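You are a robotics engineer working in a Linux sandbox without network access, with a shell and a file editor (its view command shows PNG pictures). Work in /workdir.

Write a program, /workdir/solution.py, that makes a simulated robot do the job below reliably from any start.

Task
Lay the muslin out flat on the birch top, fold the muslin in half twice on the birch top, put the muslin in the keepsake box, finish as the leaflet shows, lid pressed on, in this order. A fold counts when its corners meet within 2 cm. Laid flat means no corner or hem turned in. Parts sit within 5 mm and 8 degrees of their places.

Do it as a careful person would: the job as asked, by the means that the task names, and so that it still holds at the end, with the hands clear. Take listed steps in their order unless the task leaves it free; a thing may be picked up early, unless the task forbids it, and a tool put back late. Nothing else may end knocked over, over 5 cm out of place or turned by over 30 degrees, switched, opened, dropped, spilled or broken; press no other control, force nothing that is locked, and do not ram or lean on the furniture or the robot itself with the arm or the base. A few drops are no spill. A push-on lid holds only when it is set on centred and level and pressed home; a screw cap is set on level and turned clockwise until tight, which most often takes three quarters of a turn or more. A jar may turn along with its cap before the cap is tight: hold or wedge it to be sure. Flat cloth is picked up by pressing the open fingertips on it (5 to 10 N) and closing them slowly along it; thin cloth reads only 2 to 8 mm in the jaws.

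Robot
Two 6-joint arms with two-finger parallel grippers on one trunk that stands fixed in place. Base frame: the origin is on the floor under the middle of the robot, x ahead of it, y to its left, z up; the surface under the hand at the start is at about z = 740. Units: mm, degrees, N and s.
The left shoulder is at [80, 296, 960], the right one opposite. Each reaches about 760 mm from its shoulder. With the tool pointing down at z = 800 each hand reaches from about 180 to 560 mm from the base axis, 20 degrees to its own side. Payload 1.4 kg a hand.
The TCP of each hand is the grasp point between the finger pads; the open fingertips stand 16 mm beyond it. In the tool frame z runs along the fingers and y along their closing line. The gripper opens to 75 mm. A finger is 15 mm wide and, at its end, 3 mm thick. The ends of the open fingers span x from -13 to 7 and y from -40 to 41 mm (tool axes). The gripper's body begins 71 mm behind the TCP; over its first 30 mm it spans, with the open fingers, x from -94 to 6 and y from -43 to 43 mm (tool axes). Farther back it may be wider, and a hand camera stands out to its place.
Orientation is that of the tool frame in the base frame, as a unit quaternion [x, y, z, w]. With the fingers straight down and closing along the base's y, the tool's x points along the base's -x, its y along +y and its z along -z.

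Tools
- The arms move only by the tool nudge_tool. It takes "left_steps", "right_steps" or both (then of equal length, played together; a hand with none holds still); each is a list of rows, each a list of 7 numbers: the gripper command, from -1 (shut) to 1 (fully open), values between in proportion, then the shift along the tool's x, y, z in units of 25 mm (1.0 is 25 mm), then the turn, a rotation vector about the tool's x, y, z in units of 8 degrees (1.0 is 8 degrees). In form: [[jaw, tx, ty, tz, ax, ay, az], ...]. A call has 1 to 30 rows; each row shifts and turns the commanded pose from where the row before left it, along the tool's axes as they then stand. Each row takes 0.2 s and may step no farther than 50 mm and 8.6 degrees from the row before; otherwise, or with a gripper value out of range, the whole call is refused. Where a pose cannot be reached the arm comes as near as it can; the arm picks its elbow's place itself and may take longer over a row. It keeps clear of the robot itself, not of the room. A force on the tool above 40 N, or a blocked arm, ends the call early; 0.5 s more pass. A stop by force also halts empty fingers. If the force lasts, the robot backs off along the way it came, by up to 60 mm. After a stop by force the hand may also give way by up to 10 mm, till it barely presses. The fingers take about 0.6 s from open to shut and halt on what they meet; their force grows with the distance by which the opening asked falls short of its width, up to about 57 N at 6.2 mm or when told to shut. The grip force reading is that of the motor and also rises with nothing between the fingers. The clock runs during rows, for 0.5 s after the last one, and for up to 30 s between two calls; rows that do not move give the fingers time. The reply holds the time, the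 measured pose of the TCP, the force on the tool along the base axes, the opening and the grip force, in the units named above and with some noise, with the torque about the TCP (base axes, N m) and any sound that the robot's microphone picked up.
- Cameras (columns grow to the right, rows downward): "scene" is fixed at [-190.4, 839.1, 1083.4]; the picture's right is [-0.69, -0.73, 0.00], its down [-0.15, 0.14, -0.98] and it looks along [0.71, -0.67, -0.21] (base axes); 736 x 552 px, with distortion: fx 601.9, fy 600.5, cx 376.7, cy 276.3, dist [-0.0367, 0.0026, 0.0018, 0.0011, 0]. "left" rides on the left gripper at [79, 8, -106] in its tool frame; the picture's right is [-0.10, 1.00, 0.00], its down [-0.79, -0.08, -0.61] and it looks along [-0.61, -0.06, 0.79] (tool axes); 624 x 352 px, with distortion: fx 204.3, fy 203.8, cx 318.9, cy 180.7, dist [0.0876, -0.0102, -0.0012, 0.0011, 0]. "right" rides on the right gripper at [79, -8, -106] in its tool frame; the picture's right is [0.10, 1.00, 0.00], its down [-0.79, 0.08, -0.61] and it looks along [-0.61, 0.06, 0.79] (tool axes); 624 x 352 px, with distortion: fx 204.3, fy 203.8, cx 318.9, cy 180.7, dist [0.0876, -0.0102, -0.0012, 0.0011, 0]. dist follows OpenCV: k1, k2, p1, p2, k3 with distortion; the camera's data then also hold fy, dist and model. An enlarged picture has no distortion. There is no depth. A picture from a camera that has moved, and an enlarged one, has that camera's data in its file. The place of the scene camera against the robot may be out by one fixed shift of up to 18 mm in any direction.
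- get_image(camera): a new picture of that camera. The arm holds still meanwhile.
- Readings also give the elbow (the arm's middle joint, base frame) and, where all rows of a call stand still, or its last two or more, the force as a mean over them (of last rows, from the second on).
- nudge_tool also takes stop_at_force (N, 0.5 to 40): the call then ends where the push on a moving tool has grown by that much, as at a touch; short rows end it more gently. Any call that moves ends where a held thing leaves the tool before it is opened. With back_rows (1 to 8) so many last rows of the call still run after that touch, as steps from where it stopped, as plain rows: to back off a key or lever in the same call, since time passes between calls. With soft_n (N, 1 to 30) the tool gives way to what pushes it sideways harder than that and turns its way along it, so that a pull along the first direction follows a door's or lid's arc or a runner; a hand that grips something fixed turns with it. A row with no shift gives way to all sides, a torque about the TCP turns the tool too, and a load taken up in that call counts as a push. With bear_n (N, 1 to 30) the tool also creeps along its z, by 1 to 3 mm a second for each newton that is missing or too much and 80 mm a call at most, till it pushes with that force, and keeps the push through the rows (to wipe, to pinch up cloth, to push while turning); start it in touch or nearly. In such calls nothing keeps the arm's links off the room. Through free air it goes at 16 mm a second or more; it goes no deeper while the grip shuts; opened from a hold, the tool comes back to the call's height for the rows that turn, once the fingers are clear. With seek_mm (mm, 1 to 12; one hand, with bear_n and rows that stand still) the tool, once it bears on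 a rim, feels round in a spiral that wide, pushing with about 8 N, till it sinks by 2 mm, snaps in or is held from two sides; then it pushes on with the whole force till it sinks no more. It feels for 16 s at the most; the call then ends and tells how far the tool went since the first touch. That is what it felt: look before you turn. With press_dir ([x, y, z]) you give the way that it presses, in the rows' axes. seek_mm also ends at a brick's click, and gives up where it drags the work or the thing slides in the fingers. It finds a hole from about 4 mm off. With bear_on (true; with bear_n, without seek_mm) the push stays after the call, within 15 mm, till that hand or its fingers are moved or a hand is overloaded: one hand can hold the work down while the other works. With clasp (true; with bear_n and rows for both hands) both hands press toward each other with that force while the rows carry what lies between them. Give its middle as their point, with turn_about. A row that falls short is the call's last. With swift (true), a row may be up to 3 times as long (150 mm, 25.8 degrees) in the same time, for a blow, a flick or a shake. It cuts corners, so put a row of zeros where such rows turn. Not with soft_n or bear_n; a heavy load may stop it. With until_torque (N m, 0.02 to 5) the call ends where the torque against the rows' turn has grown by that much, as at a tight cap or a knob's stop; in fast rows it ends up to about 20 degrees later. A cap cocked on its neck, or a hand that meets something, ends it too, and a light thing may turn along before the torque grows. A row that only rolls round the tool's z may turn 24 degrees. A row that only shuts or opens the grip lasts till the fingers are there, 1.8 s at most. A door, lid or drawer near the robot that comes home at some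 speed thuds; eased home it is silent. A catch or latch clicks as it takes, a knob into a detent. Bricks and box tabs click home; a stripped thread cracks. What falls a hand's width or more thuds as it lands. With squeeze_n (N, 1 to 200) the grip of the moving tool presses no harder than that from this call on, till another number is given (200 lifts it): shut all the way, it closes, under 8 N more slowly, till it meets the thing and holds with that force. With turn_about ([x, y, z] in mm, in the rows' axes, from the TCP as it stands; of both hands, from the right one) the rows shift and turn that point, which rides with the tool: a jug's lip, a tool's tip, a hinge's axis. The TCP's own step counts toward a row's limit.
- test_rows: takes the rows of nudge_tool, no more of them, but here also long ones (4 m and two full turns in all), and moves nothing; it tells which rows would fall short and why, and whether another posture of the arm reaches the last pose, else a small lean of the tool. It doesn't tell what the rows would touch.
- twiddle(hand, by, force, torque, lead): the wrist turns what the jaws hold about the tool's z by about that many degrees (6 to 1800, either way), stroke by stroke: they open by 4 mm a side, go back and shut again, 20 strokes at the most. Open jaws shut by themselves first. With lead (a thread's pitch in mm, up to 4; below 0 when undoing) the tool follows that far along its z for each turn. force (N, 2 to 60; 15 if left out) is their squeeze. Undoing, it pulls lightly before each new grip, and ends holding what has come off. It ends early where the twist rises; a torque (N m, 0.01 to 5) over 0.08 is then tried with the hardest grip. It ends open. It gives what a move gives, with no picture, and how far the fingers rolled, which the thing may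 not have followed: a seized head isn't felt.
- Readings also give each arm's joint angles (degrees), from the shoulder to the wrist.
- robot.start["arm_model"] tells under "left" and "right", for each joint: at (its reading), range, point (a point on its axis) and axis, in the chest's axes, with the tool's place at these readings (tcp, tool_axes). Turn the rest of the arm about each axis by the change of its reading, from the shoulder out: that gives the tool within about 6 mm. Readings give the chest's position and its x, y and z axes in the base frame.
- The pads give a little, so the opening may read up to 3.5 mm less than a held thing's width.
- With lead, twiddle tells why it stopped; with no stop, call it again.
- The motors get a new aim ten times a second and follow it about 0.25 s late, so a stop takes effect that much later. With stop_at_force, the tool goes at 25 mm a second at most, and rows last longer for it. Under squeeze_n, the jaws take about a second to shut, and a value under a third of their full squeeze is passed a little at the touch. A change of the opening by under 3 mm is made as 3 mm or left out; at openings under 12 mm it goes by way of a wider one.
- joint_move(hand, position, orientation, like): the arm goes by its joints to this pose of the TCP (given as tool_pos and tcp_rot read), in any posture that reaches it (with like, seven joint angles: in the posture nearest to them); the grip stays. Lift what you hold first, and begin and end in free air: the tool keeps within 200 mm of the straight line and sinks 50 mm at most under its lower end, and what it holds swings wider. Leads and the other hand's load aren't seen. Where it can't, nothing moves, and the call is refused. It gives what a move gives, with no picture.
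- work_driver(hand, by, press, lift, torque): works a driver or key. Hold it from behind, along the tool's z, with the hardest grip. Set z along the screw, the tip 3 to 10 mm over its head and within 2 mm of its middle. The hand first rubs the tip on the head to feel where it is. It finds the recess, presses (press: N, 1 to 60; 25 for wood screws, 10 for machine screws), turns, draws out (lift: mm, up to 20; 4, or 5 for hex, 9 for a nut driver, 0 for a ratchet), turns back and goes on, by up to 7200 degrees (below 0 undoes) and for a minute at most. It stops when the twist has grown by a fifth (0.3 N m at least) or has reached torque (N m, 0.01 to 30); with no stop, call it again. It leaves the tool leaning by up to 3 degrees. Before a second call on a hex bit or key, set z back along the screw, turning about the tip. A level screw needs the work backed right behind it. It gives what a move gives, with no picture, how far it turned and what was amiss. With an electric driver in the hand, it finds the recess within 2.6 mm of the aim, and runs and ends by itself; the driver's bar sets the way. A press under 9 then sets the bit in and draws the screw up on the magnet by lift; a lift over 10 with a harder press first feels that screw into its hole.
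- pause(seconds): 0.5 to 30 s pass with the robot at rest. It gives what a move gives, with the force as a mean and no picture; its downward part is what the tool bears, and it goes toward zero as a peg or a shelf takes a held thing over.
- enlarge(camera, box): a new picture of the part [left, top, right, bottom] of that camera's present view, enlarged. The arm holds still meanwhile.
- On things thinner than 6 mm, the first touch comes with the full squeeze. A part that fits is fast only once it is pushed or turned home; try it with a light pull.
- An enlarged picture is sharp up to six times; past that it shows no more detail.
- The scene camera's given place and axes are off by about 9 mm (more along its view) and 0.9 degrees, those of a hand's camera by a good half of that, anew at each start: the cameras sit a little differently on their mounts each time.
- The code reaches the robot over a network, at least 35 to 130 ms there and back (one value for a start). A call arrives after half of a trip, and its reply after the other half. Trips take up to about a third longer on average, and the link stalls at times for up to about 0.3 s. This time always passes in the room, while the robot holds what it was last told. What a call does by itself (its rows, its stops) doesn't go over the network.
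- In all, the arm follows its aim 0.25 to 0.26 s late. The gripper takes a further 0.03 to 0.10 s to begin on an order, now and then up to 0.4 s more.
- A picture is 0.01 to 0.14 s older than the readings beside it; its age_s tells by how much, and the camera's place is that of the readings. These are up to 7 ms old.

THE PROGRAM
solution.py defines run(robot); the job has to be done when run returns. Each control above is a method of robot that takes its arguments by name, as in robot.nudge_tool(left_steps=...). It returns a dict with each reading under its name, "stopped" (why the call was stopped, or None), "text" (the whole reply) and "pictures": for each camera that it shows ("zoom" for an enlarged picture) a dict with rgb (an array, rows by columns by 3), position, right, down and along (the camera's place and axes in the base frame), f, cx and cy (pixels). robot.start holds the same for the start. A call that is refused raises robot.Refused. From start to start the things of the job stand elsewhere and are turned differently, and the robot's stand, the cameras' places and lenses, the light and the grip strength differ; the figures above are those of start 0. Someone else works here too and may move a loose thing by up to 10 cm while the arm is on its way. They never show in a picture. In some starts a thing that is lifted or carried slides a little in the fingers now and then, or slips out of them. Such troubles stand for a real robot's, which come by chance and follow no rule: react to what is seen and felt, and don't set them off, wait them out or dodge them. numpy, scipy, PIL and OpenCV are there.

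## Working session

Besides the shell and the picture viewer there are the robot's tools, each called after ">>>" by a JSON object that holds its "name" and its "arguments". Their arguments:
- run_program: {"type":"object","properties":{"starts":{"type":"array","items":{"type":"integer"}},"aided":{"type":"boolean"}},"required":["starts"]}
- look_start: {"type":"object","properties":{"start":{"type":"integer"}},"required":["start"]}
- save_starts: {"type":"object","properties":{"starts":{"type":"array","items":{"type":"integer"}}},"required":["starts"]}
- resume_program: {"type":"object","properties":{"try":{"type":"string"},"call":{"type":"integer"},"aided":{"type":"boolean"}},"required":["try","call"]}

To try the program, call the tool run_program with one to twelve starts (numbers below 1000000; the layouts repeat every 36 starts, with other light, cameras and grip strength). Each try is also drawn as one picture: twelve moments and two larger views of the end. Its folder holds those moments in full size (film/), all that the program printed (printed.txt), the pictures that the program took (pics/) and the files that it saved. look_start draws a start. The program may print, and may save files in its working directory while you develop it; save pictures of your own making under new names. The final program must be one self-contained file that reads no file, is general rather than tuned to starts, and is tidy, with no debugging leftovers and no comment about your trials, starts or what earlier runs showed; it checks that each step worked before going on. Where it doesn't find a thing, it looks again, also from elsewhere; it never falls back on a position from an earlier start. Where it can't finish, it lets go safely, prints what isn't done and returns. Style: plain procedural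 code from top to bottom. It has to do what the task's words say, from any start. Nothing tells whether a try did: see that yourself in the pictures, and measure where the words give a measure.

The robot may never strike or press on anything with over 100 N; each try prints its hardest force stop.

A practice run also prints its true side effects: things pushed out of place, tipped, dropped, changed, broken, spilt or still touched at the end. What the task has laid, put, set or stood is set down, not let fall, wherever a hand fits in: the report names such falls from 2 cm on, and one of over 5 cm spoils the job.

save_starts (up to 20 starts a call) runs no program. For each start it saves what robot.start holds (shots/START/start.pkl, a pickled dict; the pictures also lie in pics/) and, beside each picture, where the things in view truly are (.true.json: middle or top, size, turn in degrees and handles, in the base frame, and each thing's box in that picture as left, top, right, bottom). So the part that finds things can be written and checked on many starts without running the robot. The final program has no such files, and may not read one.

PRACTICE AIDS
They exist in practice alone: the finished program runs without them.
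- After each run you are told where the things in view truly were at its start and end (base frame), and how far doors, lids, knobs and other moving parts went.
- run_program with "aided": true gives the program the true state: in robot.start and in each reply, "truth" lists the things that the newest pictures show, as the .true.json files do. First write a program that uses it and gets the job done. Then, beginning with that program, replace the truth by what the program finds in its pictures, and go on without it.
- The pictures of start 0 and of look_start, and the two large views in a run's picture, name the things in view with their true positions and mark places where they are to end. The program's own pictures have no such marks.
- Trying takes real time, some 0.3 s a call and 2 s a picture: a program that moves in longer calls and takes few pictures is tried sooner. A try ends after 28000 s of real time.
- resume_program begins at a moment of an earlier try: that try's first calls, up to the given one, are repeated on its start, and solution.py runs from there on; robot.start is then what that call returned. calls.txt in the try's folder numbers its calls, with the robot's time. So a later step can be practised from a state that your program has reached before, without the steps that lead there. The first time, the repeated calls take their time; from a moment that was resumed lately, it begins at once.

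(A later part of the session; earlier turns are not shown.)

>>> {"name": "run_program", "arguments": {"starts": [0,8,12,22,26,31,29,14,5,15,33,24], "aided": true}}

```text
start 0: the program ran to its end; ended at 305 s after 227 calls; force stops 0; side effects: none; picture: runs/027_start0/film.png
truly, at the start (base frame, mm): muslin middle [444.0, 51.0, 758.0], its own corners [[354.0, 88.0, 747.0], [394.0, 5.0, 741.0], [508.0, -1.0, 742.0], [453.0, 124.0, 741.0]], 21% lying open; birch top top [536.0, -5.0, 740.0], turned -90.0 degrees; keepsake box inside top [375.0, 315.0, 744.0], turned -90.0 degrees; little tray middle [563.0, -230.0, 756.0], turned -98.0 degrees; tooth tin middle [582.0, -390.0, 757.0], turned 61.0 degrees; toy brick middle [463.0, -378.0, 758.0], turned -91.0 degrees; keepsake lid middle [376.0, -148.0, 769.0], turned -102.0 degrees; room light switch middle [300.0, -483.0, 1150.0], slid to -0.0 (shut 0.0, open 4.0); keepsake box middle [375.0, 315.0, 775.0], turned -90.0 degrees; lid board middle [434.0, -245.0, 743.0], turned -98.0 degrees
truly, at the end (base frame, mm): muslin middle [337.0, 387.0, 753.0], its own corners [[273.0, 306.0, 753.0], [319.0, 319.0, 751.0], [275.0, 360.0, 745.0], [330.0, 324.0, 765.0]], 23% lying open; birch top top [536.0, -5.0, 740.0], turned -90.0 degrees; keepsake box inside top [373.0, 378.0, 744.0], turned -90.0 degrees; little tray middle [563.0, -230.0, 756.0], turned -98.0 degrees; tooth tin middle [582.0, -390.0, 757.0], turned 61.0 degrees; toy brick middle [463.0, -378.0, 758.0], turned -91.0 degrees; keepsake lid middle [313.0, -239.0, 769.0], turned -90.0 degrees; keepsake box middle [373.0, 378.0, 775.0], turned -90.0 degrees; room light switch middle [300.0, -483.0, 1150.0],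 slid to -0.0 (shut 0.0, open 4.0); lid board middle [434.0, -245.0, 743.0], turned -98.0 degrees; leaflet middle [749.0, 470.0, 873.0], turned -90.0 degrees
truly, parts that move: room light switch slides from 0 (shut) to 4 (open) mm: -0 at the start, -0 to -0 on the way, -0 at the end; pink kit box left front ear turns from 90 (shut) to 0 (open) degrees: -0 at the start, -0 to -0 on the way, -0 at the end; pink kit box left back ear turns from 90 (shut) to 0 (open) degrees: 0 at the start, 0 to 0 on the way, 0 at the end; pink kit box left lid wing turns from 90 (shut) to 0 (open) degrees: 0 at the start, 0 to 0 on the way, 0 at the end; pink kit box left side turns from 90 (shut) to 0 (open) degrees: -0 at the start, -0 to -0 on the way, -0 at the end; pink kit box front wall turns from 90 (shut) to 0 (open) degrees: -0 at the start, -0 to -0 on the way, -0 at the end; pink kit box back wall turns from 90 (shut) to 0 (open) degrees: -0 at the start, -0 to -0 on the way, -0 at the end; pink kit box lid turns from 90 (shut) to 0 (open) degrees: -0 at the start, -0 to -0 on the way, -0 at the end

start 8: the program ran to its end; ended at 729 s after 503 calls; force stops 1, the hardest at 40 N; side effects: none; picture: runs/027_start8/film.png
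truly, at the start (base frame, mm): muslin middle [442.0, 42.0, 759.0], its own corners [[354.0, 62.0, 745.0], [389.0, 0.0, 741.0], [499.0, -11.0, 741.0], [450.0, 140.0, 741.0]], 22% lying open; birch top top [536.0, -5.0, 740.0], turned -90.0 degrees; keepsake box inside top [375.0, 315.0, 744.0], turned -90.0 degrees; little tray middle [590.0, -187.0, 756.0], turned 88.0 degrees; tooth tin middle [554.0, -401.0, 758.0], turned -119.0 degrees; toy brick middle [599.0, -337.0, 758.0], turned -117.0 degrees; keepsake lid middle [413.0, -205.0, 769.0], turned 0.0 degrees; keepsake box middle [375.0, 315.0, 775.0], turned -90.0 degrees; lid board middle [461.0, -268.0, 743.0], turned -91.0 degrees
truly, at the end (base frame, mm): muslin middle [329.0, 75.0, 745.0], its own corners [[306.0, 255.0, 748.0], [423.0, 111.0, 746.0], [328.0, -97.0, 758.0], [394.0, 52.0, 757.0]], 46% lying open; birch top top [536.0, -5.0, 740.0], turned -90.0 degrees; keepsake box inside top [369.0, 385.0, 744.0], turned -92.0 degrees; little tray middle [591.0, -187.0, 756.0], turned 89.0 degrees; tooth tin middle [554.0, -401.0, 758.0], turned -119.0 degrees; toy brick middle [599.0, -337.0, 758.0], turned -117.0 degrees; keepsake lid middle [313.0, -240.0, 769.0], turned 0.0 degrees; keepsake box middle [369.0, 385.0, 775.0], turned -92.0 degrees; lid board middle [461.0, -268.0, 743.0], turned -91.0 degrees
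EXC RuntimeError: the muslin does not lie flat

start 12: the program ran to its end; ended at 202 s after 154 calls; force stops 0; side effects: none; picture: runs/027_start12/film.png
truly, at the start (base frame, mm): muslin middle [470.0, 42.0, 763.0], its own corners [[390.0, 89.0, 741.0], [411.0, -9.0, 740.0], [523.0, 19.0, 741.0], [496.0, 148.0, 741.0]], 23% lying open; birch top top [536.0, -5.0, 740.0], turned -90.0 degrees; keepsake box inside top [375.0, 315.0, 744.0], turned -90.0 degrees; little tray middle [580.0, -253.0, 756.0], turned -91.0 degrees; tooth tin middle [574.0, -395.0, 758.0], turned -91.0 degrees; toy brick middle [472.0, -402.0, 758.0], turned -91.0 degrees; keepsake lid middle [403.0, -177.0, 769.0], turned -72.0 degrees; room light switch middle [300.0, -483.0, 1150.0], slid to -0.0 (shut 0.0, open 4.0); keepsake box middle [375.0, 315.0, 775.0], turned -90.0 degrees; lid board middle [454.0, -283.0, 743.0], turned -91.0 degrees
truly, at the end (base frame, mm): muslin middle [345.0, 414.0, 750.0], its own corners [[273.0, 370.0, 749.0], [289.0, 326.0, 745.0], [283.0, 351.0, 745.0], [279.0, 364.0, 758.0]], 27% lying open; birch top top [536.0, -5.0, 740.0], turned -90.0 degrees; keepsake box inside top [373.0, 376.0, 744.0], turned -91.0 degrees; little tray middle [580.0, -253.0, 756.0], turned -91.0 degrees; tooth tin middle [574.0, -395.0, 758.0], turned -91.0 degrees; toy brick middle [472.0, -402.0, 758.0], turned -91.0 degrees; keepsake lid middle [312.0, -240.0, 768.0], turned -89.0 degrees; keepsake box middle [373.0, 376.0, 775.0], turned -91.0 degrees; room light switch middle [300.0, -483.0, 1150.0], slid to -0.0 (shut 0.0, open 4.0); lid board middle [454.0, -283.0, 743.0], turned -91.0 degrees; leaflet middle [749.0, 470.0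, 873.0], turned -90.0 degrees
truly, parts that move: room light switch slides from 0 (shut) to 4 (open) mm: -0 at the start, -0 to -0 on the way, -0 at the end

start 22: the program ran to its end; ended at 84 s after 67 calls; force stops 0; side effects: muslin is still touched; picture: runs/027_start22/film.png
truly, at the start (base frame, mm): muslin middle [480.0, 44.0, 760.0], its own corners [[392.0, 55.0, 746.0], [423.0, 11.0, 741.0], [543.0, -6.0, 742.0], [512.0, 146.0, 741.0]], 23% lying open; birch top top [536.0, -5.0, 740.0], turned -90.0 degrees; keepsake box inside top [375.0, 315.0, 744.0], turned -90.0 degrees; little tray middle [582.0, -243.0, 756.0], turned -89.0 degrees; tooth tin middle [545.0, -422.0, 756.0], turned -76.0 degrees; toy brick middle [389.0, -373.0, 758.0], turned -166.0 degrees; keepsake lid middle [369.0, -190.0, 768.0], turned -80.0 degrees; lid board middle [456.0, -277.0, 743.0], turned -89.0 degrees; keepsake box middle [375.0, 315.0, 775.0], turned -90.0 degrees
truly, at the end (base frame, mm): muslin middle [463.0, 45.0, 761.0], its own corners [[383.0, 57.0, 796.0], [419.0, 15.0, 741.0], [542.0, -7.0, 742.0], [497.0, 162.0, 774.0]], 24% lying open; birch top top [536.0, -5.0, 740.0], turned -90.0 degrees; keepsake box inside top [375.0, 374.0, 744.0], turned -90.0 degrees; little tray middle [582.0, -243.0, 756.0], turned -89.0 degrees; tooth tin middle [545.0, -422.0, 756.0], turned -76.0 degrees; toy brick middle [389.0, -373.0, 758.0], turned -166.0 degrees; keepsake lid middle [312.0, -223.0, 768.0], turned -89.0 degrees; pink baby t-shirt middle [741.0, 88.0, 770.0], its own corners (two of the hem, then the upper outer ends) [[681.0, 52.0, 742.0], [722.0, 73.0, 741.0], [817.0, 38.0, 744.0], [698.0, 179.0, 741.0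]], the middle of its top edge [816.0, 132.0, 749.0], 24% lying open; keepsake box middle [375.0, 374.0, 775.0], turned -90.0 degrees; lid board middle [456.0, -277.0, 743.0], turned -89.0 degrees; leaflet middle [749.0, 470.0, 873.0], turned -90.0 degrees
EXC RuntimeError: the left hand cannot reach [498. 136. 860.]

start 26: the program ran to its end; ended at 86 s after 68 calls; force stops 0; side effects: muslin is still touched; picture: runs/027_start26/film.png
truly, at the start (base frame, mm): muslin middle [486.0, 31.0, 763.0], its own corners [[399.0, 41.0, 744.0], [445.0, -4.0, 741.0], [539.0, -44.0, 748.0], [494.0, 129.0, 743.0]], 21% lying open; birch top top [536.0, -5.0, 740.0], turned -90.0 degrees; keepsake box inside top [375.0, 315.0, 744.0], turned -90.0 degrees; little tray middle [599.0, -212.0, 755.0], turned 87.0 degrees; tooth tin middle [599.0, -374.0, 757.0], turned -76.0 degrees; toy brick middle [502.0, -390.0, 758.0], turned -15.0 degrees; keepsake lid middle [388.0, -153.0, 769.0], turned 66.0 degrees; keepsake box middle [375.0, 315.0, 775.0], turned -90.0 degrees; lid board middle [433.0, -262.0, 743.0], turned -90.0 degrees; pink baby t-shirt middle [741.0, 88.0, 770.0], its own corners (two of the hem, then the upper outer ends) [[681.0, 52.0, 742.0], [722.0, 73.0, 741.0], [817.0, 38.0, 744.0], [698.0, 179.0, 741.0]], the middle of its top edge [816.0, 132.0, 749.0], 24% lying open
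truly, at the end (base frame, mm): muslin middle [472.0, 34.0, 763.0], its own corners [[395.0, 33.0, 788.0], [438.0, -9.0, 741.0], [528.0, -46.0, 748.0], [498.0, 134.0, 772.0]], 21% lying open; birch top top [536.0, -5.0, 740.0], turned -90.0 degrees; keepsake box inside top [375.0, 374.0, 744.0], turned -90.0 degrees; little tray middle [599.0, -212.0, 755.0], turned 87.0 degrees; tooth tin middle [599.0, -374.0, 757.0], turned -76.0 degrees; toy brick middle [502.0, -390.0, 758.0], turned -15.0 degrees; keepsake lid middle [313.0, -243.0, 769.0], turned 90.0 degrees; pink baby t-shirt middle [741.0, 88.0, 770.0], its own corners (two of the hem, then the upper outer ends) [[681.0, 52.0, 742.0], [722.0, 73.0, 741.0], [817.0, 38.0, 744.0], [698.0, 179.0, 741.0]], the middle of its top edge [816.0, 132.0, 749.0], 24% lying open; keepsake box middle [375.0, 374.0, 775.0], turned -90.0 degrees; lid board middle [433.0, -262.0, 743.0], turned -90.0 degrees; leaflet middle [749.0, 470.0, 873.0], turned -90.0 degrees
EXC RuntimeError: the left hand cannot reach [491. 114. 860.]

start 31: the program ran to its end; ended at 532 s after 375 calls; force stops 2, the hardest at 40 N; side effects: muslin is still touched; picture: runs/027_start31/film.png
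truly, at the start (base frame, mm): muslin middle [441.0, 32.0, 762.0], its own corners [[361.0, 60.0, 741.0], [390.0, -15.0, 741.0], [501.0, -31.0, 741.0], [474.0, 121.0, 741.0]], 23% lying open; birch top top [536.0, -5.0, 740.0], turned -90.0 degrees; keepsake box inside top [375.0, 315.0, 744.0], turned -90.0 degrees; little tray middle [562.0, -208.0, 756.0], turned -82.0 degrees; tooth tin middle [590.0, -371.0, 758.0], turned -149.0 degrees; toy brick middle [471.0, -403.0, 752.0], turned 97.0 degrees; keepsake lid middle [390.0, -238.0, 769.0], turned -82.0 degrees; keepsake box middle [375.0, 315.0, 775.0], turned -90.0 degrees; lid board middle [441.0, -256.0, 743.0], turned -82.0 degrees
truly, at the end (base frame, mm): muslin middle [439.0, 108.0, 755.0], its own corners [[391.0, 67.0, 741.0], [546.0, 81.0, 777.0], [400.0, 18.0, 791.0], [311.0, 157.0, 741.0]], 38% lying open; birch top top [536.0, -5.0, 740.0], turned -90.0 degrees; keepsake box inside top [361.0, 405.0, 744.0], turned -96.0 degrees; little tray middle [562.0, -208.0, 756.0], turned -82.0 degrees; tooth tin middle [590.0, -371.0, 758.0], turned -149.0 degrees; toy brick middle [471.0, -403.0, 752.0], turned 97.0 degrees; keepsake lid middle [313.0, -241.0, 769.0], turned -90.0 degrees; pink baby t-shirt middle [741.0, 88.0, 770.0], its own corners (two of the hem, then the upper outer ends) [[681.0, 52.0, 742.0], [722.0, 73.0, 741.0], [817.0, 38.0, 744.0], [698.0, 179.0, 741.0]], the middle of its top edge [816.0, 132.0, 749.0], 24% lying open; lid board middle [441.0, -256.0, 743.0], turned -82.0 degrees; keepsake box middle [361.0, 405.0, 775.0], turned -96.0 degrees; leaflet middle [741.0, -236.0, 873.0], turned -90.0 degrees; leaflet middle [749.0, 470.0, 873.0], turned -90.0 degrees
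EXC RuntimeError: the left hand cannot reach [560. 101. 860.]

start 29: the program ran to its end; ended at 247 s after 176 calls; force stops 1, the hardest at 40 N; side effects: muslin is still touched; picture: runs/027_start29/film.png
truly, at the start (base frame, mm): muslin middle [473.0, 27.0, 759.0], its own corners [[389.0, 49.0, 745.0], [432.0, -26.0, 741.0], [535.0, 10.0, 741.0], [506.0, 140.0, 741.0]], 24% lying open; birch top top [536.0, -5.0, 740.0], turned -90.0 degrees; keepsake box inside top [375.0, 315.0, 744.0], turned -90.0 degrees; little tray middle [608.0, -179.0, 755.0], turned -89.0 degrees; tooth tin middle [568.0, -394.0, 758.0], turned -88.0 degrees; toy brick middle [510.0, -414.0, 758.0], turned 73.0 degrees; keepsake lid middle [430.0, -158.0, 769.0], turned 174.0 degrees; keepsake box middle [375.0, 315.0, 775.0], turned -90.0 degrees; lid board middle [443.0, -288.0, 743.0], turned -88.0 degrees
truly, at the end (base frame, mm): muslin middle [486.0, 64.0, 762.0], its own corners [[603.0, 105.0, 761.0], [430.0, 44.0, 745.0], [336.0, 80.0, 804.0], [489.0, 27.0, 788.0]], 27% lying open; birch top top [536.0, -5.0, 740.0], turned -90.0 degrees; keepsake box inside top [373.0, 374.0, 744.0], turned -90.0 degrees; little tray middle [608.0, -179.0, 755.0], turned -89.0 degrees; tooth tin middle [568.0, -394.0, 758.0], turned -88.0 degrees; toy brick middle [510.0, -414.0, 758.0], turned 73.0 degrees; keepsake lid middle [310.0, -242.0, 768.0], turned -180.0 degrees; keepsake box middle [373.0, 374.0, 775.0], turned -90.0 degrees; pink baby t-shirt middle [741.0, 88.0, 770.0], its own corners (two of the hem, then the upper outer ends) [[681.0, 52.0, 742.0], [722.0, 73.0, 741.0], [817.0, 38.0, 744.0], [698.0, 179.0, 741.0]], the middle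 of its top edge [816.0, 132.0, 749.0], 24% lying open; lid board middle [443.0, -288.0, 743.0], turned -88.0 degrees; leaflet middle [749.0, -275.0, 873.0], turned -90.0 degrees
EXC RuntimeError: the right hand cannot reach [450.  41. 860.]

start 14: the program ran to its end; ended at 97 s after 78 calls; force stops 0; side effects: muslin is still touched; picture: runs/027_start14/film.png
truly, at the start (base frame, mm): muslin middle [432.0, 45.0, 758.0], its own corners [[356.0, 81.0, 746.0], [382.0, 9.0, 741.0], [479.0, -39.0, 741.0], [472.0, 141.0, 741.0]], 22% lying open; birch top top [536.0, -5.0, 740.0], turned -90.0 degrees; keepsake box inside top [375.0, 315.0, 744.0], turned -90.0 degrees; little tray middle [569.0, -147.0, 756.0], turned -75.0 degrees; tooth tin middle [608.0, -354.0, 758.0], turned 148.0 degrees; toy brick middle [514.0, -395.0, 758.0], turned -2.0 degrees; keepsake lid middle [403.0, -262.0, 769.0], turned -82.0 degrees; keepsake box middle [375.0, 315.0, 775.0], turned -90.0 degrees; lid board middle [454.0, -280.0, 743.0], turned -82.0 degrees
truly, at the end (base frame, mm): muslin middle [419.0, 49.0, 761.0], its own corners [[366.0, 58.0, 776.0], [378.0, -2.0, 741.0], [489.0, -24.0, 745.0], [453.0, 142.0, 783.0]], 21% lying open; birch top top [536.0, -5.0, 740.0], turned -90.0 degrees; keepsake box inside top [375.0, 411.0, 744.0], turned -90.0 degrees; little tray middle [569.0, -147.0, 756.0], turned -75.0 degrees; tooth tin middle [608.0, -354.0, 758.0], turned 148.0 degrees; toy brick middle [514.0, -395.0, 758.0], turned -2.0 degrees; keepsake lid middle [312.0, -244.0, 768.0], turned -90.0 degrees; keepsake box middle [375.0, 411.0, 775.0], turned -90.0 degrees; pink baby t-shirt middle [741.0, 88.0, 770.0], its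 own corners (two of the hem, then the upper outer ends) [[681.0, 52.0, 742.0], [722.0, 73.0, 741.0], [817.0, 38.0, 744.0], [698.0, 179.0, 741.0]], the middle of its top edge [816.0, 132.0, 749.0], 24% lying open; lid board middle [454.0, -280.0, 743.0], turned -82.0 degrees
EXC RuntimeError: the left hand cannot reach [445. 122. 860.]

start 5: the program ran to its end; ended at 249 s after 188 calls; force stops 0; side effects: none; picture: runs/027_start5/film.png
truly, at the start (base frame, mm): muslin middle [499.0, -53.0, 762.0], its own corners [[408.0, -51.0, 745.0], [457.0, -103.0, 741.0], [556.0, -121.0, 747.0], [508.0, 37.0, 741.0]], 21% lying open; birch top top [536.0, -105.0, 740.0], turned -90.0 degrees; keepsake box inside top [375.0, 215.0, 744.0], turned -90.0 degrees; little tray middle [582.0, -334.0, 756.0], turned -92.0 degrees; tooth tin middle [530.0, -485.0, 758.0], turned 79.0 degrees; toy brick middle [609.0, -488.0, 758.0], turned 168.0 degrees; keepsake lid middle [389.0, -266.0, 769.0], turned 14.0 degrees; keepsake box middle [375.0, 215.0, 775.0], turned -90.0 degrees; lid board middle [455.0, -361.0, 743.0], turned -92.0 degrees
truly, at the end (base frame, mm): muslin middle [330.0, 231.0, 779.0], its own corners [[290.0, 151.0, 774.0], [295.0, 284.0, 748.0], [267.0, 214.0, 807.0], [308.0, 141.0, 771.0]], 29% lying open; birch top top [536.0, -105.0, 740.0], turned -90.0 degrees; keepsake box inside top [370.0, 281.0, 744.0], turned -93.0 degrees; little tray middle [582.0, -334.0, 756.0], turned -92.0 degrees; tooth tin middle [530.0, -485.0, 758.0], turned 79.0 degrees; toy brick middle [609.0, -488.0, 758.0], turned 167.0 degrees; keepsake lid middle [313.0, -342.0, 769.0], turned 0.0 degrees; keepsake box middle [370.0, 281.0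, 775.0], turned -93.0 degrees; lid board middle [455.0, -361.0, 743.0], turned -92.0 degrees; leaflet middle [749.0, 370.0, 873.0], turned -90.0 degrees

start 15: the program ran to its end; ended at 568 s after 417 calls; force stops 2, the hardest at 40 N; side effects: none; picture: runs/027_start15/film.png
truly, at the start (base frame, mm): muslin middle [418.0, 49.0, 760.0], its own corners [[330.0, 61.0, 746.0], [362.0, 12.0, 741.0], [499.0, -8.0, 741.0], [436.0, 132.0, 741.0]], 24% lying open; birch top top [486.0, -5.0, 740.0], turned -90.0 degrees; keepsake box inside top [325.0, 315.0, 744.0], turned -90.0 degrees; little tray middle [532.0, -231.0, 756.0], turned 86.0 degrees; tooth tin middle [491.0, -408.0, 758.0], turned -28.0 degrees; toy brick middle [400.0, -401.0, 758.0], turned -76.0 degrees; keepsake lid middle [344.0, -251.0, 769.0], turned -87.0 degrees; room light switch middle [250.0, -483.0, 1150.0], slid to -0.0 (shut 0.0, open 4.0); keepsake box middle [325.0, 315.0, 775.0], turned -90.0 degrees; lid board middle [393.0, -274.0, 743.0], turned -87.0 degrees; pink baby t-shirt middle [691.0, 88.0, 770.0], its own corners (two of the hem, then the upper outer ends) [[631.0, 52.0, 742.0], [672.0, 73.0, 741.0], [767.0, 38.0, 744.0], [648.0, 179.0, 741.0]], the middle of its top edge [766.0, 132.0, 749.0], 24% lying open; leaflet middle [696.0, -280.0, 873.0], turned -91.0 degrees
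truly, at the end (base frame, mm): muslin middle [377.0, 54.0, 742.0], its own corners [[493.0, -102.0, 741.0], [285.0, -35.0, 743.0], [262.0, 210.0, 741.0], [504.0, 151.0, 741.0]], 93% lying open; birch top top [486.0, -5.0, 740.0], turned -90.0 degrees; keepsake box inside top [320.0, 384.0, 744.0], turned -92.0 degrees; little tray middle [532.0, -231.0, 756.0], turned 86.0 degrees; tooth tin middle [491.0, -408.0, 758.0], turned -28.0 degrees; toy brick middle [400.0, -401.0, 758.0], turned -76.0 degrees; keepsake lid middle [268.0, -244.0, 768.0], turned -89.0 degrees; keepsake box middle [320.0, 384.0, 775.0], turned -92.0 degrees; lid board middle [393.0, -274.0, 743.0], turned -87.0 degrees
truly, parts that move: room light switch slides from 0 (shut) to 4 (open) mm: -0 at the start, -0 to -0 on the way, -0 at the end; pink kit box lid turns from 90 (shut) to 0 (open) degrees: -0 at the start, -0 to -0 on the way, -0 at the end; pink kit box lid flap turns from 90 (shut) to 0 (open) degrees: 0 at the start, 0 to 0 on the way, 0 at the end
EXC RuntimeError: the muslin does not lie flat

start 33: the program ran to its end; ended at 117 s after 90 calls; force stops 0; side effects: muslin is still touched; picture: runs/027_start33/film.png
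truly, at the start (base frame, mm): muslin middle [388.0, 41.0, 758.0], its own corners [[286.0, 65.0, 744.0], [332.0, -32.0, 741.0], [446.0, -41.0, 742.0], [432.0, 124.0, 741.0]], 27% lying open; birch top top [436.0, -5.0, 740.0], turned -90.0 degrees; keepsake box inside top [275.0, 315.0, 744.0], turned -90.0 degrees; little tray middle [465.0, -157.0, 756.0], turned -91.0 degrees; tooth tin middle [466.0, -319.0, 758.0], turned -78.0 degrees; toy brick middle [326.0, -409.0, 756.0], turned -111.0 degrees; keepsake lid middle [266.0, -228.0, 769.0], turned -173.0 degrees; keepsake box middle [275.0, 315.0, 775.0], turned -90.0 degrees; lid board middle [338.0, -264.0, 743.0], turned -90.0 degrees; pink baby t-shirt middle [641.0, 88.0, 770.0], its own corners (two of the hem, then the upper outer ends) [[581.0, 52.0, 742.0], [622.0, 73.0, 741.0], [717.0, 38.0, 744.0], [598.0, 179.0, 741.0]], the middle of its top edge [716.0, 132.0, 749.0], 24% lying open; leaflet middle [641.0, -280.0, 873.0], turned -90.0 degrees; leaflet middle [649.0, 470.0, 873.0], turned -90.0 degrees
truly, at the end (base frame, mm): muslin middle [375.0, 48.0, 767.0], its own corners [[301.0, 52.0, 782.0], [323.0, -30.0, 741.0], [457.0, -18.0, 745.0], [417.0, 138.0, 773.0]], 24% lying open; birch top top [436.0, -5.0, 740.0], turned -90.0 degrees; keepsake box inside top [272.0, 398.0, 744.0], turned -90.0 degrees; little tray middle [465.0, -157.0, 756.0], turned -91.0 degrees; tooth tin middle [466.0, -319.0, 758.0], turned -78.0 degrees; toy brick middle [326.0, -409.0, 756.0], turned -111.0 degrees; keepsake lid middle [269.0, -242.0, 769.0], turned -179.0 degrees; pink baby t-shirt middle [641.0, 88.0, 770.0], its own corners (two of the hem, then the upper outer ends) [[581.0, 52.0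, 742.0], [622.0, 73.0, 741.0], [717.0, 38.0, 744.0], [598.0, 179.0, 741.0]], the middle of its top edge [716.0, 132.0, 749.0], 24% lying open; keepsake box middle [272.0, 398.0, 775.0], turned -90.0 degrees; lid board middle [338.0, -264.0, 743.0], turned -90.0 degrees; pink kit box left back ear middle [430.0, 159.0, 411.0], turned to 0.0 degrees (shut 90.0, open 0.0); pink kit box left side middle [429.0, 68.0, 411.0], turned to -0.0 degrees (shut 90.0, open 0.0); pink kit box back wall middle [535.0, 159.0, 411.0], turned to -0.0 degrees (shut 90.0, open 0.0); pink kit box left front ear middle [429.0, -24.0, 411.0], turned to -0.0 degrees (shut 90.0, open 0.0); pink kit box left lid wing middle [440.0, 247.0, 411.0], turned to 0.0 degrees (shut 90.0, open 0.0); pink kit box middle [535.0, 68.0, 411.0], turned 0.0 degrees
truly, parts that move: room light switch slides from 0 (shut) to 4 (open) mm: -0 at the start, -0 to -0 on the way, -0 at the end; pink kit box left back ear turns from 90 (shut) to 0 (open) degrees: 0 at the start, 0 to 0 on the way, 0 at the end; pink kit box left lid wing turns from 90 (shut) to 0 (open) degrees: 0 at the start, 0 to 0 on the way, 0 at the end; pink kit box left front ear turns from 90 (shut) to 0 (open) degrees: -0 at the start, -0 to -0 on the way, -0 at the end; pink kit box left side turns from 90 (shut) to 0 (open) degrees: -0 at the start, -0 to -0 on the way, -0 at the end; pink kit box back wall turns from 90 (shut) to 0 (open) degrees: -0 at the start, -0 to -0 on the way, -0 at the end; pink kit box front wall turns from 90 (shut) to 0 (open) degrees: -0 at the start, -0 to -0 on the way, -0 at the end; pink kit box inner wall turns from 90 (shut) to 0 (open) degrees: -0 at the start, -0 to -0 on the way, -0 at the end
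EXC RuntimeError: the left hand cannot reach [412. 120. 860.]

start 24: the program ran to its end; ended at 548 s after 393 calls; force stops 1, the hardest at 40 N; side effects: none; picture: runs/027_start24/film.png
truly, at the start (base frame, mm): muslin middle [409.0, -50.0, 759.0], its own corners [[326.0, 11.0, 745.0], [357.0, -77.0, 742.0], [435.0, -159.0, 741.0], [426.0, 24.0, 740.0]], 24% lying open; keepsake box inside top [375.0, 215.0, 744.0], turned -90.0 degrees; little tray middle [568.0, -363.0, 756.0], turned -98.0 degrees; tooth tin middle [547.0, -517.0, 758.0], turned -102.0 degrees; toy brick middle [487.0, -509.0, 758.0], turned 159.0 degrees; keepsake lid middle [394.0, -347.0, 769.0], turned -98.0 degrees; room light switch middle [300.0, -583.0, 1150.0], slid to -0.0 (shut 0.0, open 4.0); keepsake box middle [375.0, 215.0, 775.0], turned -90.0 degrees; lid board middle [438.0, -378.0, 743.0], turned -98.0 degrees
truly, at the end (base frame, mm): muslin middle [364.0, -2.0, 743.0], its own corners [[467.0, 125.0, 741.0], [255.0, 84.0, 754.0], [301.0, -151.0, 750.0], [500.0, -95.0, 745.0]], 77% lying open; birch top top [536.0, -105.0, 740.0], turned -90.0 degrees; keepsake box inside top [390.0, 285.0, 744.0], turned -87.0 degrees; little tray middle [568.0, -363.0, 756.0], turned -98.0 degrees; tooth tin middle [547.0, -517.0, 758.0], turned -102.0 degrees; toy brick middle [487.0, -509.0, 758.0], turned 159.0 degrees; keepsake lid middle [312.0, -341.0, 769.0], turned -90.0 degrees; keepsake box middle [390.0, 285.0, 775.0], turned -87.0 degrees; lid board middle [438.0, -378.0, 743.0], turned -98.0 degrees
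truly, parts that move: room light switch slides from 0 (shut) to 4 (open) mm: -0 at the start, -0 to -0 on the way, -0 at the end
EXC RuntimeError: the muslin does not lie flat
```

```bash
cd /workdir && for s in 0 12 5; do echo "=== $s"; grep -v MARK runs/027_start$s/out.txt | cut -c1-210; done
```

```text
=== 0
[44 t56] lid [ 310.  -244.   786.1] [ 313. -239.  769.] -90.0
[49 t62]   box held left [365.9 213.7 812.6] aim [364.8 214.  808. ] F [0.05, 0.39, 1.78] w 2.5 57.0
[55 t68] box [376.6 377.1 740.1] [374. 374. 775.]
[56 t69] variant 0 6 30
[59 t72] look 0 muslin (354,88,7) (394,5,1) (508,-1,2) (453,124,1) 0.21 792.0 {}
[59 t72]    area 0.19 size [137.6 152. ] gaps [41.  39.7 32.9 12.8] tips [([375, 15], 2.9), ([423, -6], 3.7), ([475, -17], 2.7), ([506, -3], 1.4), ([510, 37], 2.9), ([493, 106], 2.9), ([451, 133], 0.2), ([366, 
[59 t72]   side -1.0
[68 t84]   pinch False [(60.1, 0.1), (60.5, 0.1)] (array([464., 121., 757.]), -63, 26) (array([500.,  -3., 756.]), 92, 38)
[68 t84]   shake_out -> False [np.float64(1.0), 12]
[71 t86] look 1 muslin (350,87,7) (394,4,1) (512,-12,5) (468,137,1) 0.22 784.0 {}
[71 t86]    area 0.21 size [135.6 165.3] gaps [42.4 49.2 24.5  5.5] tips [([376, 11], 2.8), ([422, -9], 3.6), ([477, -20], 2.9), ([512, -12], 0.0), ([489, 110], 3.5), ([464, 140], 0.8), ([361, 82], 1.5)]
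[71 t86]   side -1.0
[79 t97]   pinch False [(60.5, 0.0), (60.1, 0.1)] (array([459., 127., 757.]), -67, 26) (array([502.,  -6., 756.]), 88, 32)
[79 t97]   shake_out -> False [np.float64(1.0), 12]
[82 t99] look 2 muslin (350,87,7) (393,4,1) (493,-15,5) (460,138,1) 0.21 786.0 {}
[82 t99]    area 0.20 size [136.  171.9] gaps [39.7 55.5 29.3 27.7] tips [([377, 11], 3.1), ([462, -27], 1.5), ([493, -14], 0.9), ([491, 108], 2.9), ([458, 138], 1.3), ([360, 83], 1.5)]
[82 t99]   side -1.0
[88 t112]   pinch True [(2.2, 56.8), (3.4, 7.0)] (array([450., 121., 757.]), -83, 20) (array([468., -15., 756.]), 87, 38)
[100 t126]   span 211 [(2.2, 57.0), (3.4, 6.6)]
[100 t126] hang muslin (448,183,81) (539,-32,117) (500,-27,292) (487,208,274) 0.12 1046.0 {}
[105 t135]   shake_out -> True [np.float64(1.0), 12]
[108 t137] look 3 muslin (409,156,1) (460,-42,1) (310,-25,2) (294,211,1) 0.57 778.0 {}
[108 t137]    area 0.58 size [217.8 241.1] gaps [ 5.5 24.6 42.9 12.4] tips [([282, -30], 1.0), ([458, -41], 0.7), ([475, 154], 4.5), ([292, 211], 1.2)]
[108 t137]   side 1.0
[114 t145]   pinch True [(2.2, 57.2), (2.2, 57.2)] (array([302., 189., 757.]), -88, 8) (array([278.,  -9., 757.]), 82, 14)
[120 t152]   span 219 [(2.2, 56.9), (2.2, 56.9)]
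[120 t152] hang muslin (501,219,84) (490,-24,101) (492,-22,260) (488,217,259) 0.13 1038.0 {}
[125 t162]   shake_out -> True [np.float64(1.0), 12]
[128 t164] look 4 muslin (475,219,1) (450,-37,1) (309,-19,19) (288,230,2) 0.63 776.0 {}
[128 t164]    area 0.64 size [235.6 252.3] gaps [ 7.9 28.4 28.4 34.8] tips [([280, -21], 0.9), ([449, -36], 1.5), ([476, 214], 0.2), ([425, 197], 3.8), ([287, 229], 0.8)]
[128 t164]   side -1.0
[136 t174]   pinch False [(59.8, 0.1), (60.1, 0.1)] (array([481., 192., 757.]), -91, 8) (array([454., -18., 757.]), 79, 8)
[136 t174]   shake_out -> False [np.float64(-1.0), 12]
[139 t176] look 5 muslin (507,218,3) (448,-44,9) (300,-20,24) (289,230,2) 0.69 766.0 {}
[139 t176]    area 0.70 size [243.4 262.7] gaps [ 8.7 24.1  4.8 47.4] tips [([275, -22], 1.0), ([450, -36], 2.2), ([506, 215], 0.0), ([284, 229], 0.9)]
[139 t176]   side -1.0
[145 t184]   pinch True [(1.9, 56.4), (1.9, 56.6)] (array([499., 197., 757.]), -98, 8) (array([445., -19., 757.]), 72, 8)
[151 t191]   span 240 [(1.9, 57.6), (1.9, 56.2)]
[151 t191] hang muslin (394,228,275) (394,-50,279) (383,-54,39) (402,205,45) 0.06 1032.0 {}
[156 t202]   shake_out -> True [np.float64(-1.0), 12]
[159 t204] look 6 muslin (599,223,4) (599,-52,2) (347,-57,1) (354,209,3) 0.93 755.0 {}
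[159 t204]    area 0.94 size [265.3 273.6] gaps [16.   6.4  6.6 13.8] tips [([347, -56], 1.0), ([596, -50], 2.1), ([597, 214], 1.9), ([353, 206], 1.3)]
[166 t217]   pinch True [(1.6, 56.9), (74.7, 0.1)] (array([353., 199., 756.]), 47, 0)
[169 t221]   pull_corner -> True [(-1, 'left'), False]
[172 t225] look 7 muslin (585,241,3) (591,-35,1) (328,-39,1) (331,226,2) 0.96 751.0 {}
[172 t225]    area 0.98 size [271.4 277. ] gaps [18.3 11.   3.5  8.3] tips [([331, -40], 0.9), ([587, -33], 1.9), ([582, 238], 0.3), ([331, 224], 2.0)]
[172 t225] FLAT
[181 t238]   pinch False [(60.1, 0.0), (60.1, 0.0)] (array([581., 225., 757.]), -84, 20) (array([583., -28., 756.]), 71, 32)
[181 t238]   fold_forward -> False []
[184 t240] look 8 muslin (603,235,1) (594,-37,2) (349,-45,1) (348,221,4) 0.95 754.0 {}
[184 t240]    area 0.97 size [271.4 275.9] gaps [16.7  9.8  5.2 19.9] tips [([351, -46], 1.0), ([596, -33], 3.2), ([598, 232], 1.8), ([348, 218], 1.7)]
[190 t249]   pinch True [(1.6, 57.1), (1.9, 56.6)] (array([591., 220., 757.]), -71, 20) (array([585., -27., 756.]), 69, 32)
[197 t258]   fold_forward -> True []
[200 t260] look 9 muslin (363,215,7) (371,-49,3) (349,-53,1) (371,209,1) 0.43 760.0 {}
[200 t260]    area 0.42 size [118.5 277.5] gaps [ 1.5 11.2  3.6 11. ] tips [([351, -56], 2.6), ([452, -64], 0.3), ([459, 211], 0.0), ([345, 211], 1.1)]
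[200 t260] once muslin (363,215,7) (371,-49,3) (349,-53,1) (371,209,1) 0.43 760.0 {}
[200 t260] MEET once [264. 268.  12.  22. 258. 263.]
[207 t272]   pinch True [(1.9, 56.7), (75.0, 0.0)] (array([381., -52., 756.]), 0, 0)
[212 t278]   fold_sideways -> True []
[215 t282] look 10 muslin (335,213,5) (361,207,7) (342,187,27) (372,201,1) 0.24 771.0 {}
[215 t282]    area 0.22 size [131.5 148.9] gaps [ 7.1 21.8 23.9 21. ] tips [([352, 89], 2.7), ([458, 88], 0.6), ([459, 199], 2.2), ([428, 230], 1.9), ([329, 208], 1.1)]
[215 t282] twice muslin (335,213,5) (361,207,7) (342,187,27) (372,201,1) 0.24 771.0 {}
[215 t282] MEET twice [27. 35. 39. 34. 14. 42.]
[222 t294]   pinch True [(2.2, 57.2), (75.0, 0.0)] (array([403.,  82., 756.]), 10, 0)
[225 t303]   stow_muslin -> True []
[227 t305] stowed muslin (273,306,13) (319,319,11) (275,360,5) (330,324,25) 0.23 776.0 {}
[227 t305] MEET stowed [48. 55. 61. 60. 18. 69.]
[227 t305] end; real 602
=== 12
[45 t56] lid [ 309.1 -242.8  785.8] [ 312. -240.  768.] -89.0
[50 t62]   box held left [366.  215.5 813.4] aim [363.8 215.3 807.9] F [0.61, -0.18, 1.88] w 2.6 57.9
[56 t68] box [376.5 376.4 739.9] [373. 376. 775.]
[57 t70] variant 0 25 60
[60 t73] look 0 muslin (390,89,1) (411,-9,0) (523,19,1) (496,148,1) 0.23 828.0 {}
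[60 t73]    area 0.21 size [140.6 159.4] gaps [60.8 13.5 23.4 22.9] tips [([393, 4], 1.8), ([416, -14], 2.1), ([469, -13], 4.1), ([509, -11], 1.5), ([527, 116], 4.2), ([492, 148], 2.1), ([389, 83], 1.2)]
[60 t73]   side 1.0
[66 t81]   pinch True [(1.9, 57.8), (2.2, 58.4)] (array([394.,  81., 755.]), -82, 44) (array([405.,  -5., 755.]), 118, 44)
[80 t94]   span 182 [(1.9, 57.8), (2.2, 58.4)]
[80 t94] hang muslin (394,195,280) (385,-14,276) (437,-57,96) (402,150,54) 0.17 1040.0 {}
[85 t108]   shake_out -> True [np.float64(-1.0), 12]
[88 t111] look 1 muslin (576,193,4) (594,37,42) (456,-48,1) (392,147,2) 0.52 783.0 {}
[88 t111]    area 0.52 size [220.9 212.9] gaps [ 8.4 34.   9.5 30.2] tips [([457, -45], 0.7), ([618, 4], 3.0), ([602, 186], 2.0), ([393, 150], 0.7)]
[88 t111]   side 1.0
[94 t118]   pinch True [(1.8, 58.2), (1.8, 58.2)] (array([398., 130., 757.]), -67, 8) (array([459., -36., 757.]), 103, 26)
[103 t129]   span 230 [(1.8, 58.5), (1.8, 58.6)]
[103 t129] hang muslin (488,218,37) (484,-18,44) (473,-31,278) (475,221,285) 0.08 1037.0 {}
[108 t138]   shake_out -> True [np.float64(1.0), 12]
[111 t140] look 2 muslin (549,226,10) (550,-35,5) (283,-43,5) (283,224,3) 0.96 751.0 {}
[111 t140]    area 0.97 size [269.3 275.5] gaps [ 8.2  5.9  5.3 12.6] tips [([284, -39], 0.5), ([549, -32], 1.9), ([549, 225], 0.6), ([287, 224], 0.5)]
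[111 t140] FLAT
[117 t148]   pinch True [(1.6, 57.4), (1.4, 57.9)] (array([547., 211., 757.]), -85, 8) (array([547., -23., 757.]), 70, 20)
[124 t156]   fold_forward -> True []
[127 t158] look 3 muslin (290,218,2) (278,-43,8) (273,-48,5) (292,217,2) 0.5 753.0 {}
[127 t158]    area 0.49 size [136.1 277.4] gaps [3.3 9.6 3.7 8.4] tips [([275, -46], 0.9), ([400, -62], 0.4), ([423, 211], 0.1), ([291, 218], 0.4)]
[127 t158] once muslin (290,218,2) (278,-43,8) (273,-48,5) (292,217,2) 0.5 753.0 {}
[127 t158] MEET once [261. 267.   2.   8. 260. 266.]
[134 t170]   pinch True [(1.9, 58.1), (75.0, 0.0)] (array([335., -45., 756.]), -3, 0)
[139 t177]   fold_sideways -> True []
[142 t180] look 4 muslin (288,206,1) (295,251,1) (317,239,32) (287,204,1) 0.29 772.0 {}
[142 t180]    area 0.29 size [141.9 188.1] gaps [ 8.4  6.6 34.1  3.4] tips [([281, 105], 1.5), ([415, 92], 0.2), ([417, 247], 0.9), ([330, 281], 1.5), ([297, 282], 1.5)]
[142 t180] twice muslin (288,206,1) (295,251,1) (317,239,32) (287,204,1) 0.29 772.0 {}
[142 t180] MEET twice [46. 54.  2. 40. 48. 56.]
[149 t192]   pinch True [(2.2, 55.4), (75.0, 0.1)] (array([337., 101., 756.]), -4, 0)
[152 t200]   stow_muslin -> True []
[154 t202] stowed muslin (273,370,9) (289,326,5) (283,351,5) (279,364,18) 0.27 777.0 {}
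[154 t202] MEET stowed [47. 22. 12. 26. 41. 19.]
[154 t202] end; real 405
=== 5
[44 t58] lid [ 311.3 -344.7  785.3] [ 313. -342.  769.] 0.0
[49 t64]   box held left [368.8 112.2 813.8] aim [365.9 113.4 807.9] F [0.36, -0.73, 2.36] w 2.7 50.2
[55 t70] box [378.9 273.5 739.9] [370. 281. 775.]
[56 t72] variant 0 6 60
[59 t75] look 0 muslin (408,-51,5) (457,-103,1) (556,-121,7) (508,37,1) 0.21 822.0 {}
[59 t75]    area 0.19 size [136.6 159.5] gaps [79.2 22.2 17.1 11.7] tips [([440, -111], 1.5), ([489, -127], 2.4), ([555, -117], 0.9), ([553, 17], 3.8), ([507, 32], 0.8), ([424, -49], 1.5)]
[59 t75]   side 1.0
[65 t83]   pinch True [(1.5, 50.2), (2.1, 49.6)] (array([508.,  26., 756.]), -115, 38) (array([431., -47., 756.]), 40, 38)
[80 t98]   span 209 [(1.5, 49.8), (2.1, 50.3)]
[80 t98] hang muslin (388,-138,294) (353,-75,71) (341,111,139) (351,101,269) 0.19 1037.0 {}
[85 t108]   shake_out -> True [np.float64(-1.0), 12]
[88 t110] look 1 muslin (638,-131,3) (388,-93,7) (476,163,1) (532,105,22) 0.65 767.0 {}
[88 t110]    area 0.65 size [249.4 272.1] gaps [23.1  9.5 86.2 33.7] tips [([391, -92], 1.5), ([635, -129], 1.5), ([611, 80], 1.5), ([480, 155], 0.7)]
[88 t110]   side 1.0
[94 t118]   pinch True [(1.8, 49.7), (1.8, 49.8)] (array([470., 136., 757.]), -105, 8) (array([399., -76., 757.]), 65, 8)
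[99 t124]   span 236 [(1.8, 49.8), (1.8, 50.2)]
[99 t124] hang muslin (479,-139,27) (481,-132,292) (480,128,265) (483,118,24) 0.07 1032.0 {}
[104 t134]   shake_out -> True [np.float64(1.0), 12]
[107 t136] look 2 muslin (544,-146,7) (283,-137,18) (285,122,2) (551,120,1) 0.93 758.0 {}
[107 t136]    area 0.94 size [266.2 273. ] gaps [ 6.7 12.5  5.9  7.2] tips [([283, -131], 3.0), ([544, -145], 0.1), ([550, 116], 0.3), ([290, 120], 0.4)]
[107 t136]   side -1.0
[116 t148]   pinch False [(59.7, 0.0), (59.7, 0.0)] (array([548., 104., 757.]), -86, 14) (array([ 543., -130.,  757.]), 84, 8)
[116 t148]   shake_out -> False [np.float64(-1.0), 5]
[119 t150] look 3 muslin (557,-144,10) (289,-137,17) (292,124,1) (558,122,1) 0.95 757.0 {}
[119 t150]    area 0.96 size [268.3 273.3] gaps [ 6.4 13.3  5.4  8.2] tips [([294, -136], 3.2), ([557, -142], 0.5), ([557, 118], 1.4), ([296, 121], 0.3)]
[126 t162]   pinch True [(74.7, 0.1), (1.5, 49.9)] (array([ 302., -136.,  756.]), -45, 0)
[129 t166]   pull_corner -> True [(-1, 'right'), True]
[132 t170] look 4 muslin (547,-153,9) (278,-147,13) (282,119,2) (554,115,1) 0.96 753.0 {}
[132 t170]    area 0.98 size [272.4 275.2] gaps [ 6.7 10.7  4.4  7.6] tips [([278, -144], 2.6), ([545, -154], 0.4), ([553, 109], 0.5), ([285, 115], 0.3)]
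[132 t170] FLAT
[141 t182]   pinch False [(59.7, 0.2), (60.3, 0.2)] (array([551.,  97., 757.]), -87, 20) (array([ 545., -138.,  757.]), 83, 8)
[141 t182]   fold_forward -> False []
[144 t185] look 5 muslin (557,-155,8) (294,-146,13) (299,118,1) (568,113,1) 0.95 753.0 {}
[144 t185]    area 0.96 size [266.5 275.7] gaps [ 8.9 11.   5.3  8.6] tips [([294, -141], 2.8), ([556, -153], 0.3), ([565, 109], 1.6), ([303, 115], 0.3)]
[150 t193]   pinch True [(1.8, 49.8), (1.5, 50.2)] (array([558.,  97., 757.]), -87, 20) (array([ 550., -136.,  757.]), 83, 8)
[157 t202]   fold_forward -> True []
[160 t204] look 6 muslin (310,-132,5) (308,-144,9) (295,123,1) (270,106,10) 0.49 758.0 {}
[160 t204]    area 0.50 size [144.9 278.7] gaps [17.4 17.9  6.7 11.9] tips [([310, -142], 2.0), ([435, -140], 0.3), ([412, 129], 0.9), ([275, 92], 3.2)]
[160 t204] once muslin (310,-132,5) (308,-144,9) (295,123,1) (270,106,10) 0.49 758.0 {}
[160 t204] MEET once [ 13. 255. 241. 267. 253.  32.]
[167 t216]   pinch True [(1.5, 49.3), (74.7, 0.1)] (array([ 369., -131.,  757.]), 6, 16)
[173 t223]   fold_sideways -> True []
[176 t227] look 7 muslin (283,112,18) (293,-51,1) (291,114,1) (266,97,11) 0.32 776.0 {}
[176 t227]    area 0.30 size [149.8 176.1] gaps [20.3 14.   6.8 42.5] tips [([284, -47], 1.5), ([427, 1], 1.6), ([408, 126], 1.0), ([269, 91], 2.2)]
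[176 t227] twice muslin (283,112,18) (293,-51,1) (291,114,1) (266,97,11) 0.32 776.0 {}
[176 t227] MEET twice [164.  19.  24. 165. 151.  32.]
[183 t239]   pinch True [(1.5, 49.4), (74.7, 0.1)] (array([350., -48., 756.]), 8, 0)
[186 t248]   stow_muslin -> True []
[188 t249] stowed muslin (290,151,34) (295,284,8) (267,214,67) (308,141,31) 0.29 830.0 {}
[188 t249] MEET stowed [136.  75.  21.  96. 145.  91.]
[188 t249] end; real 427
```

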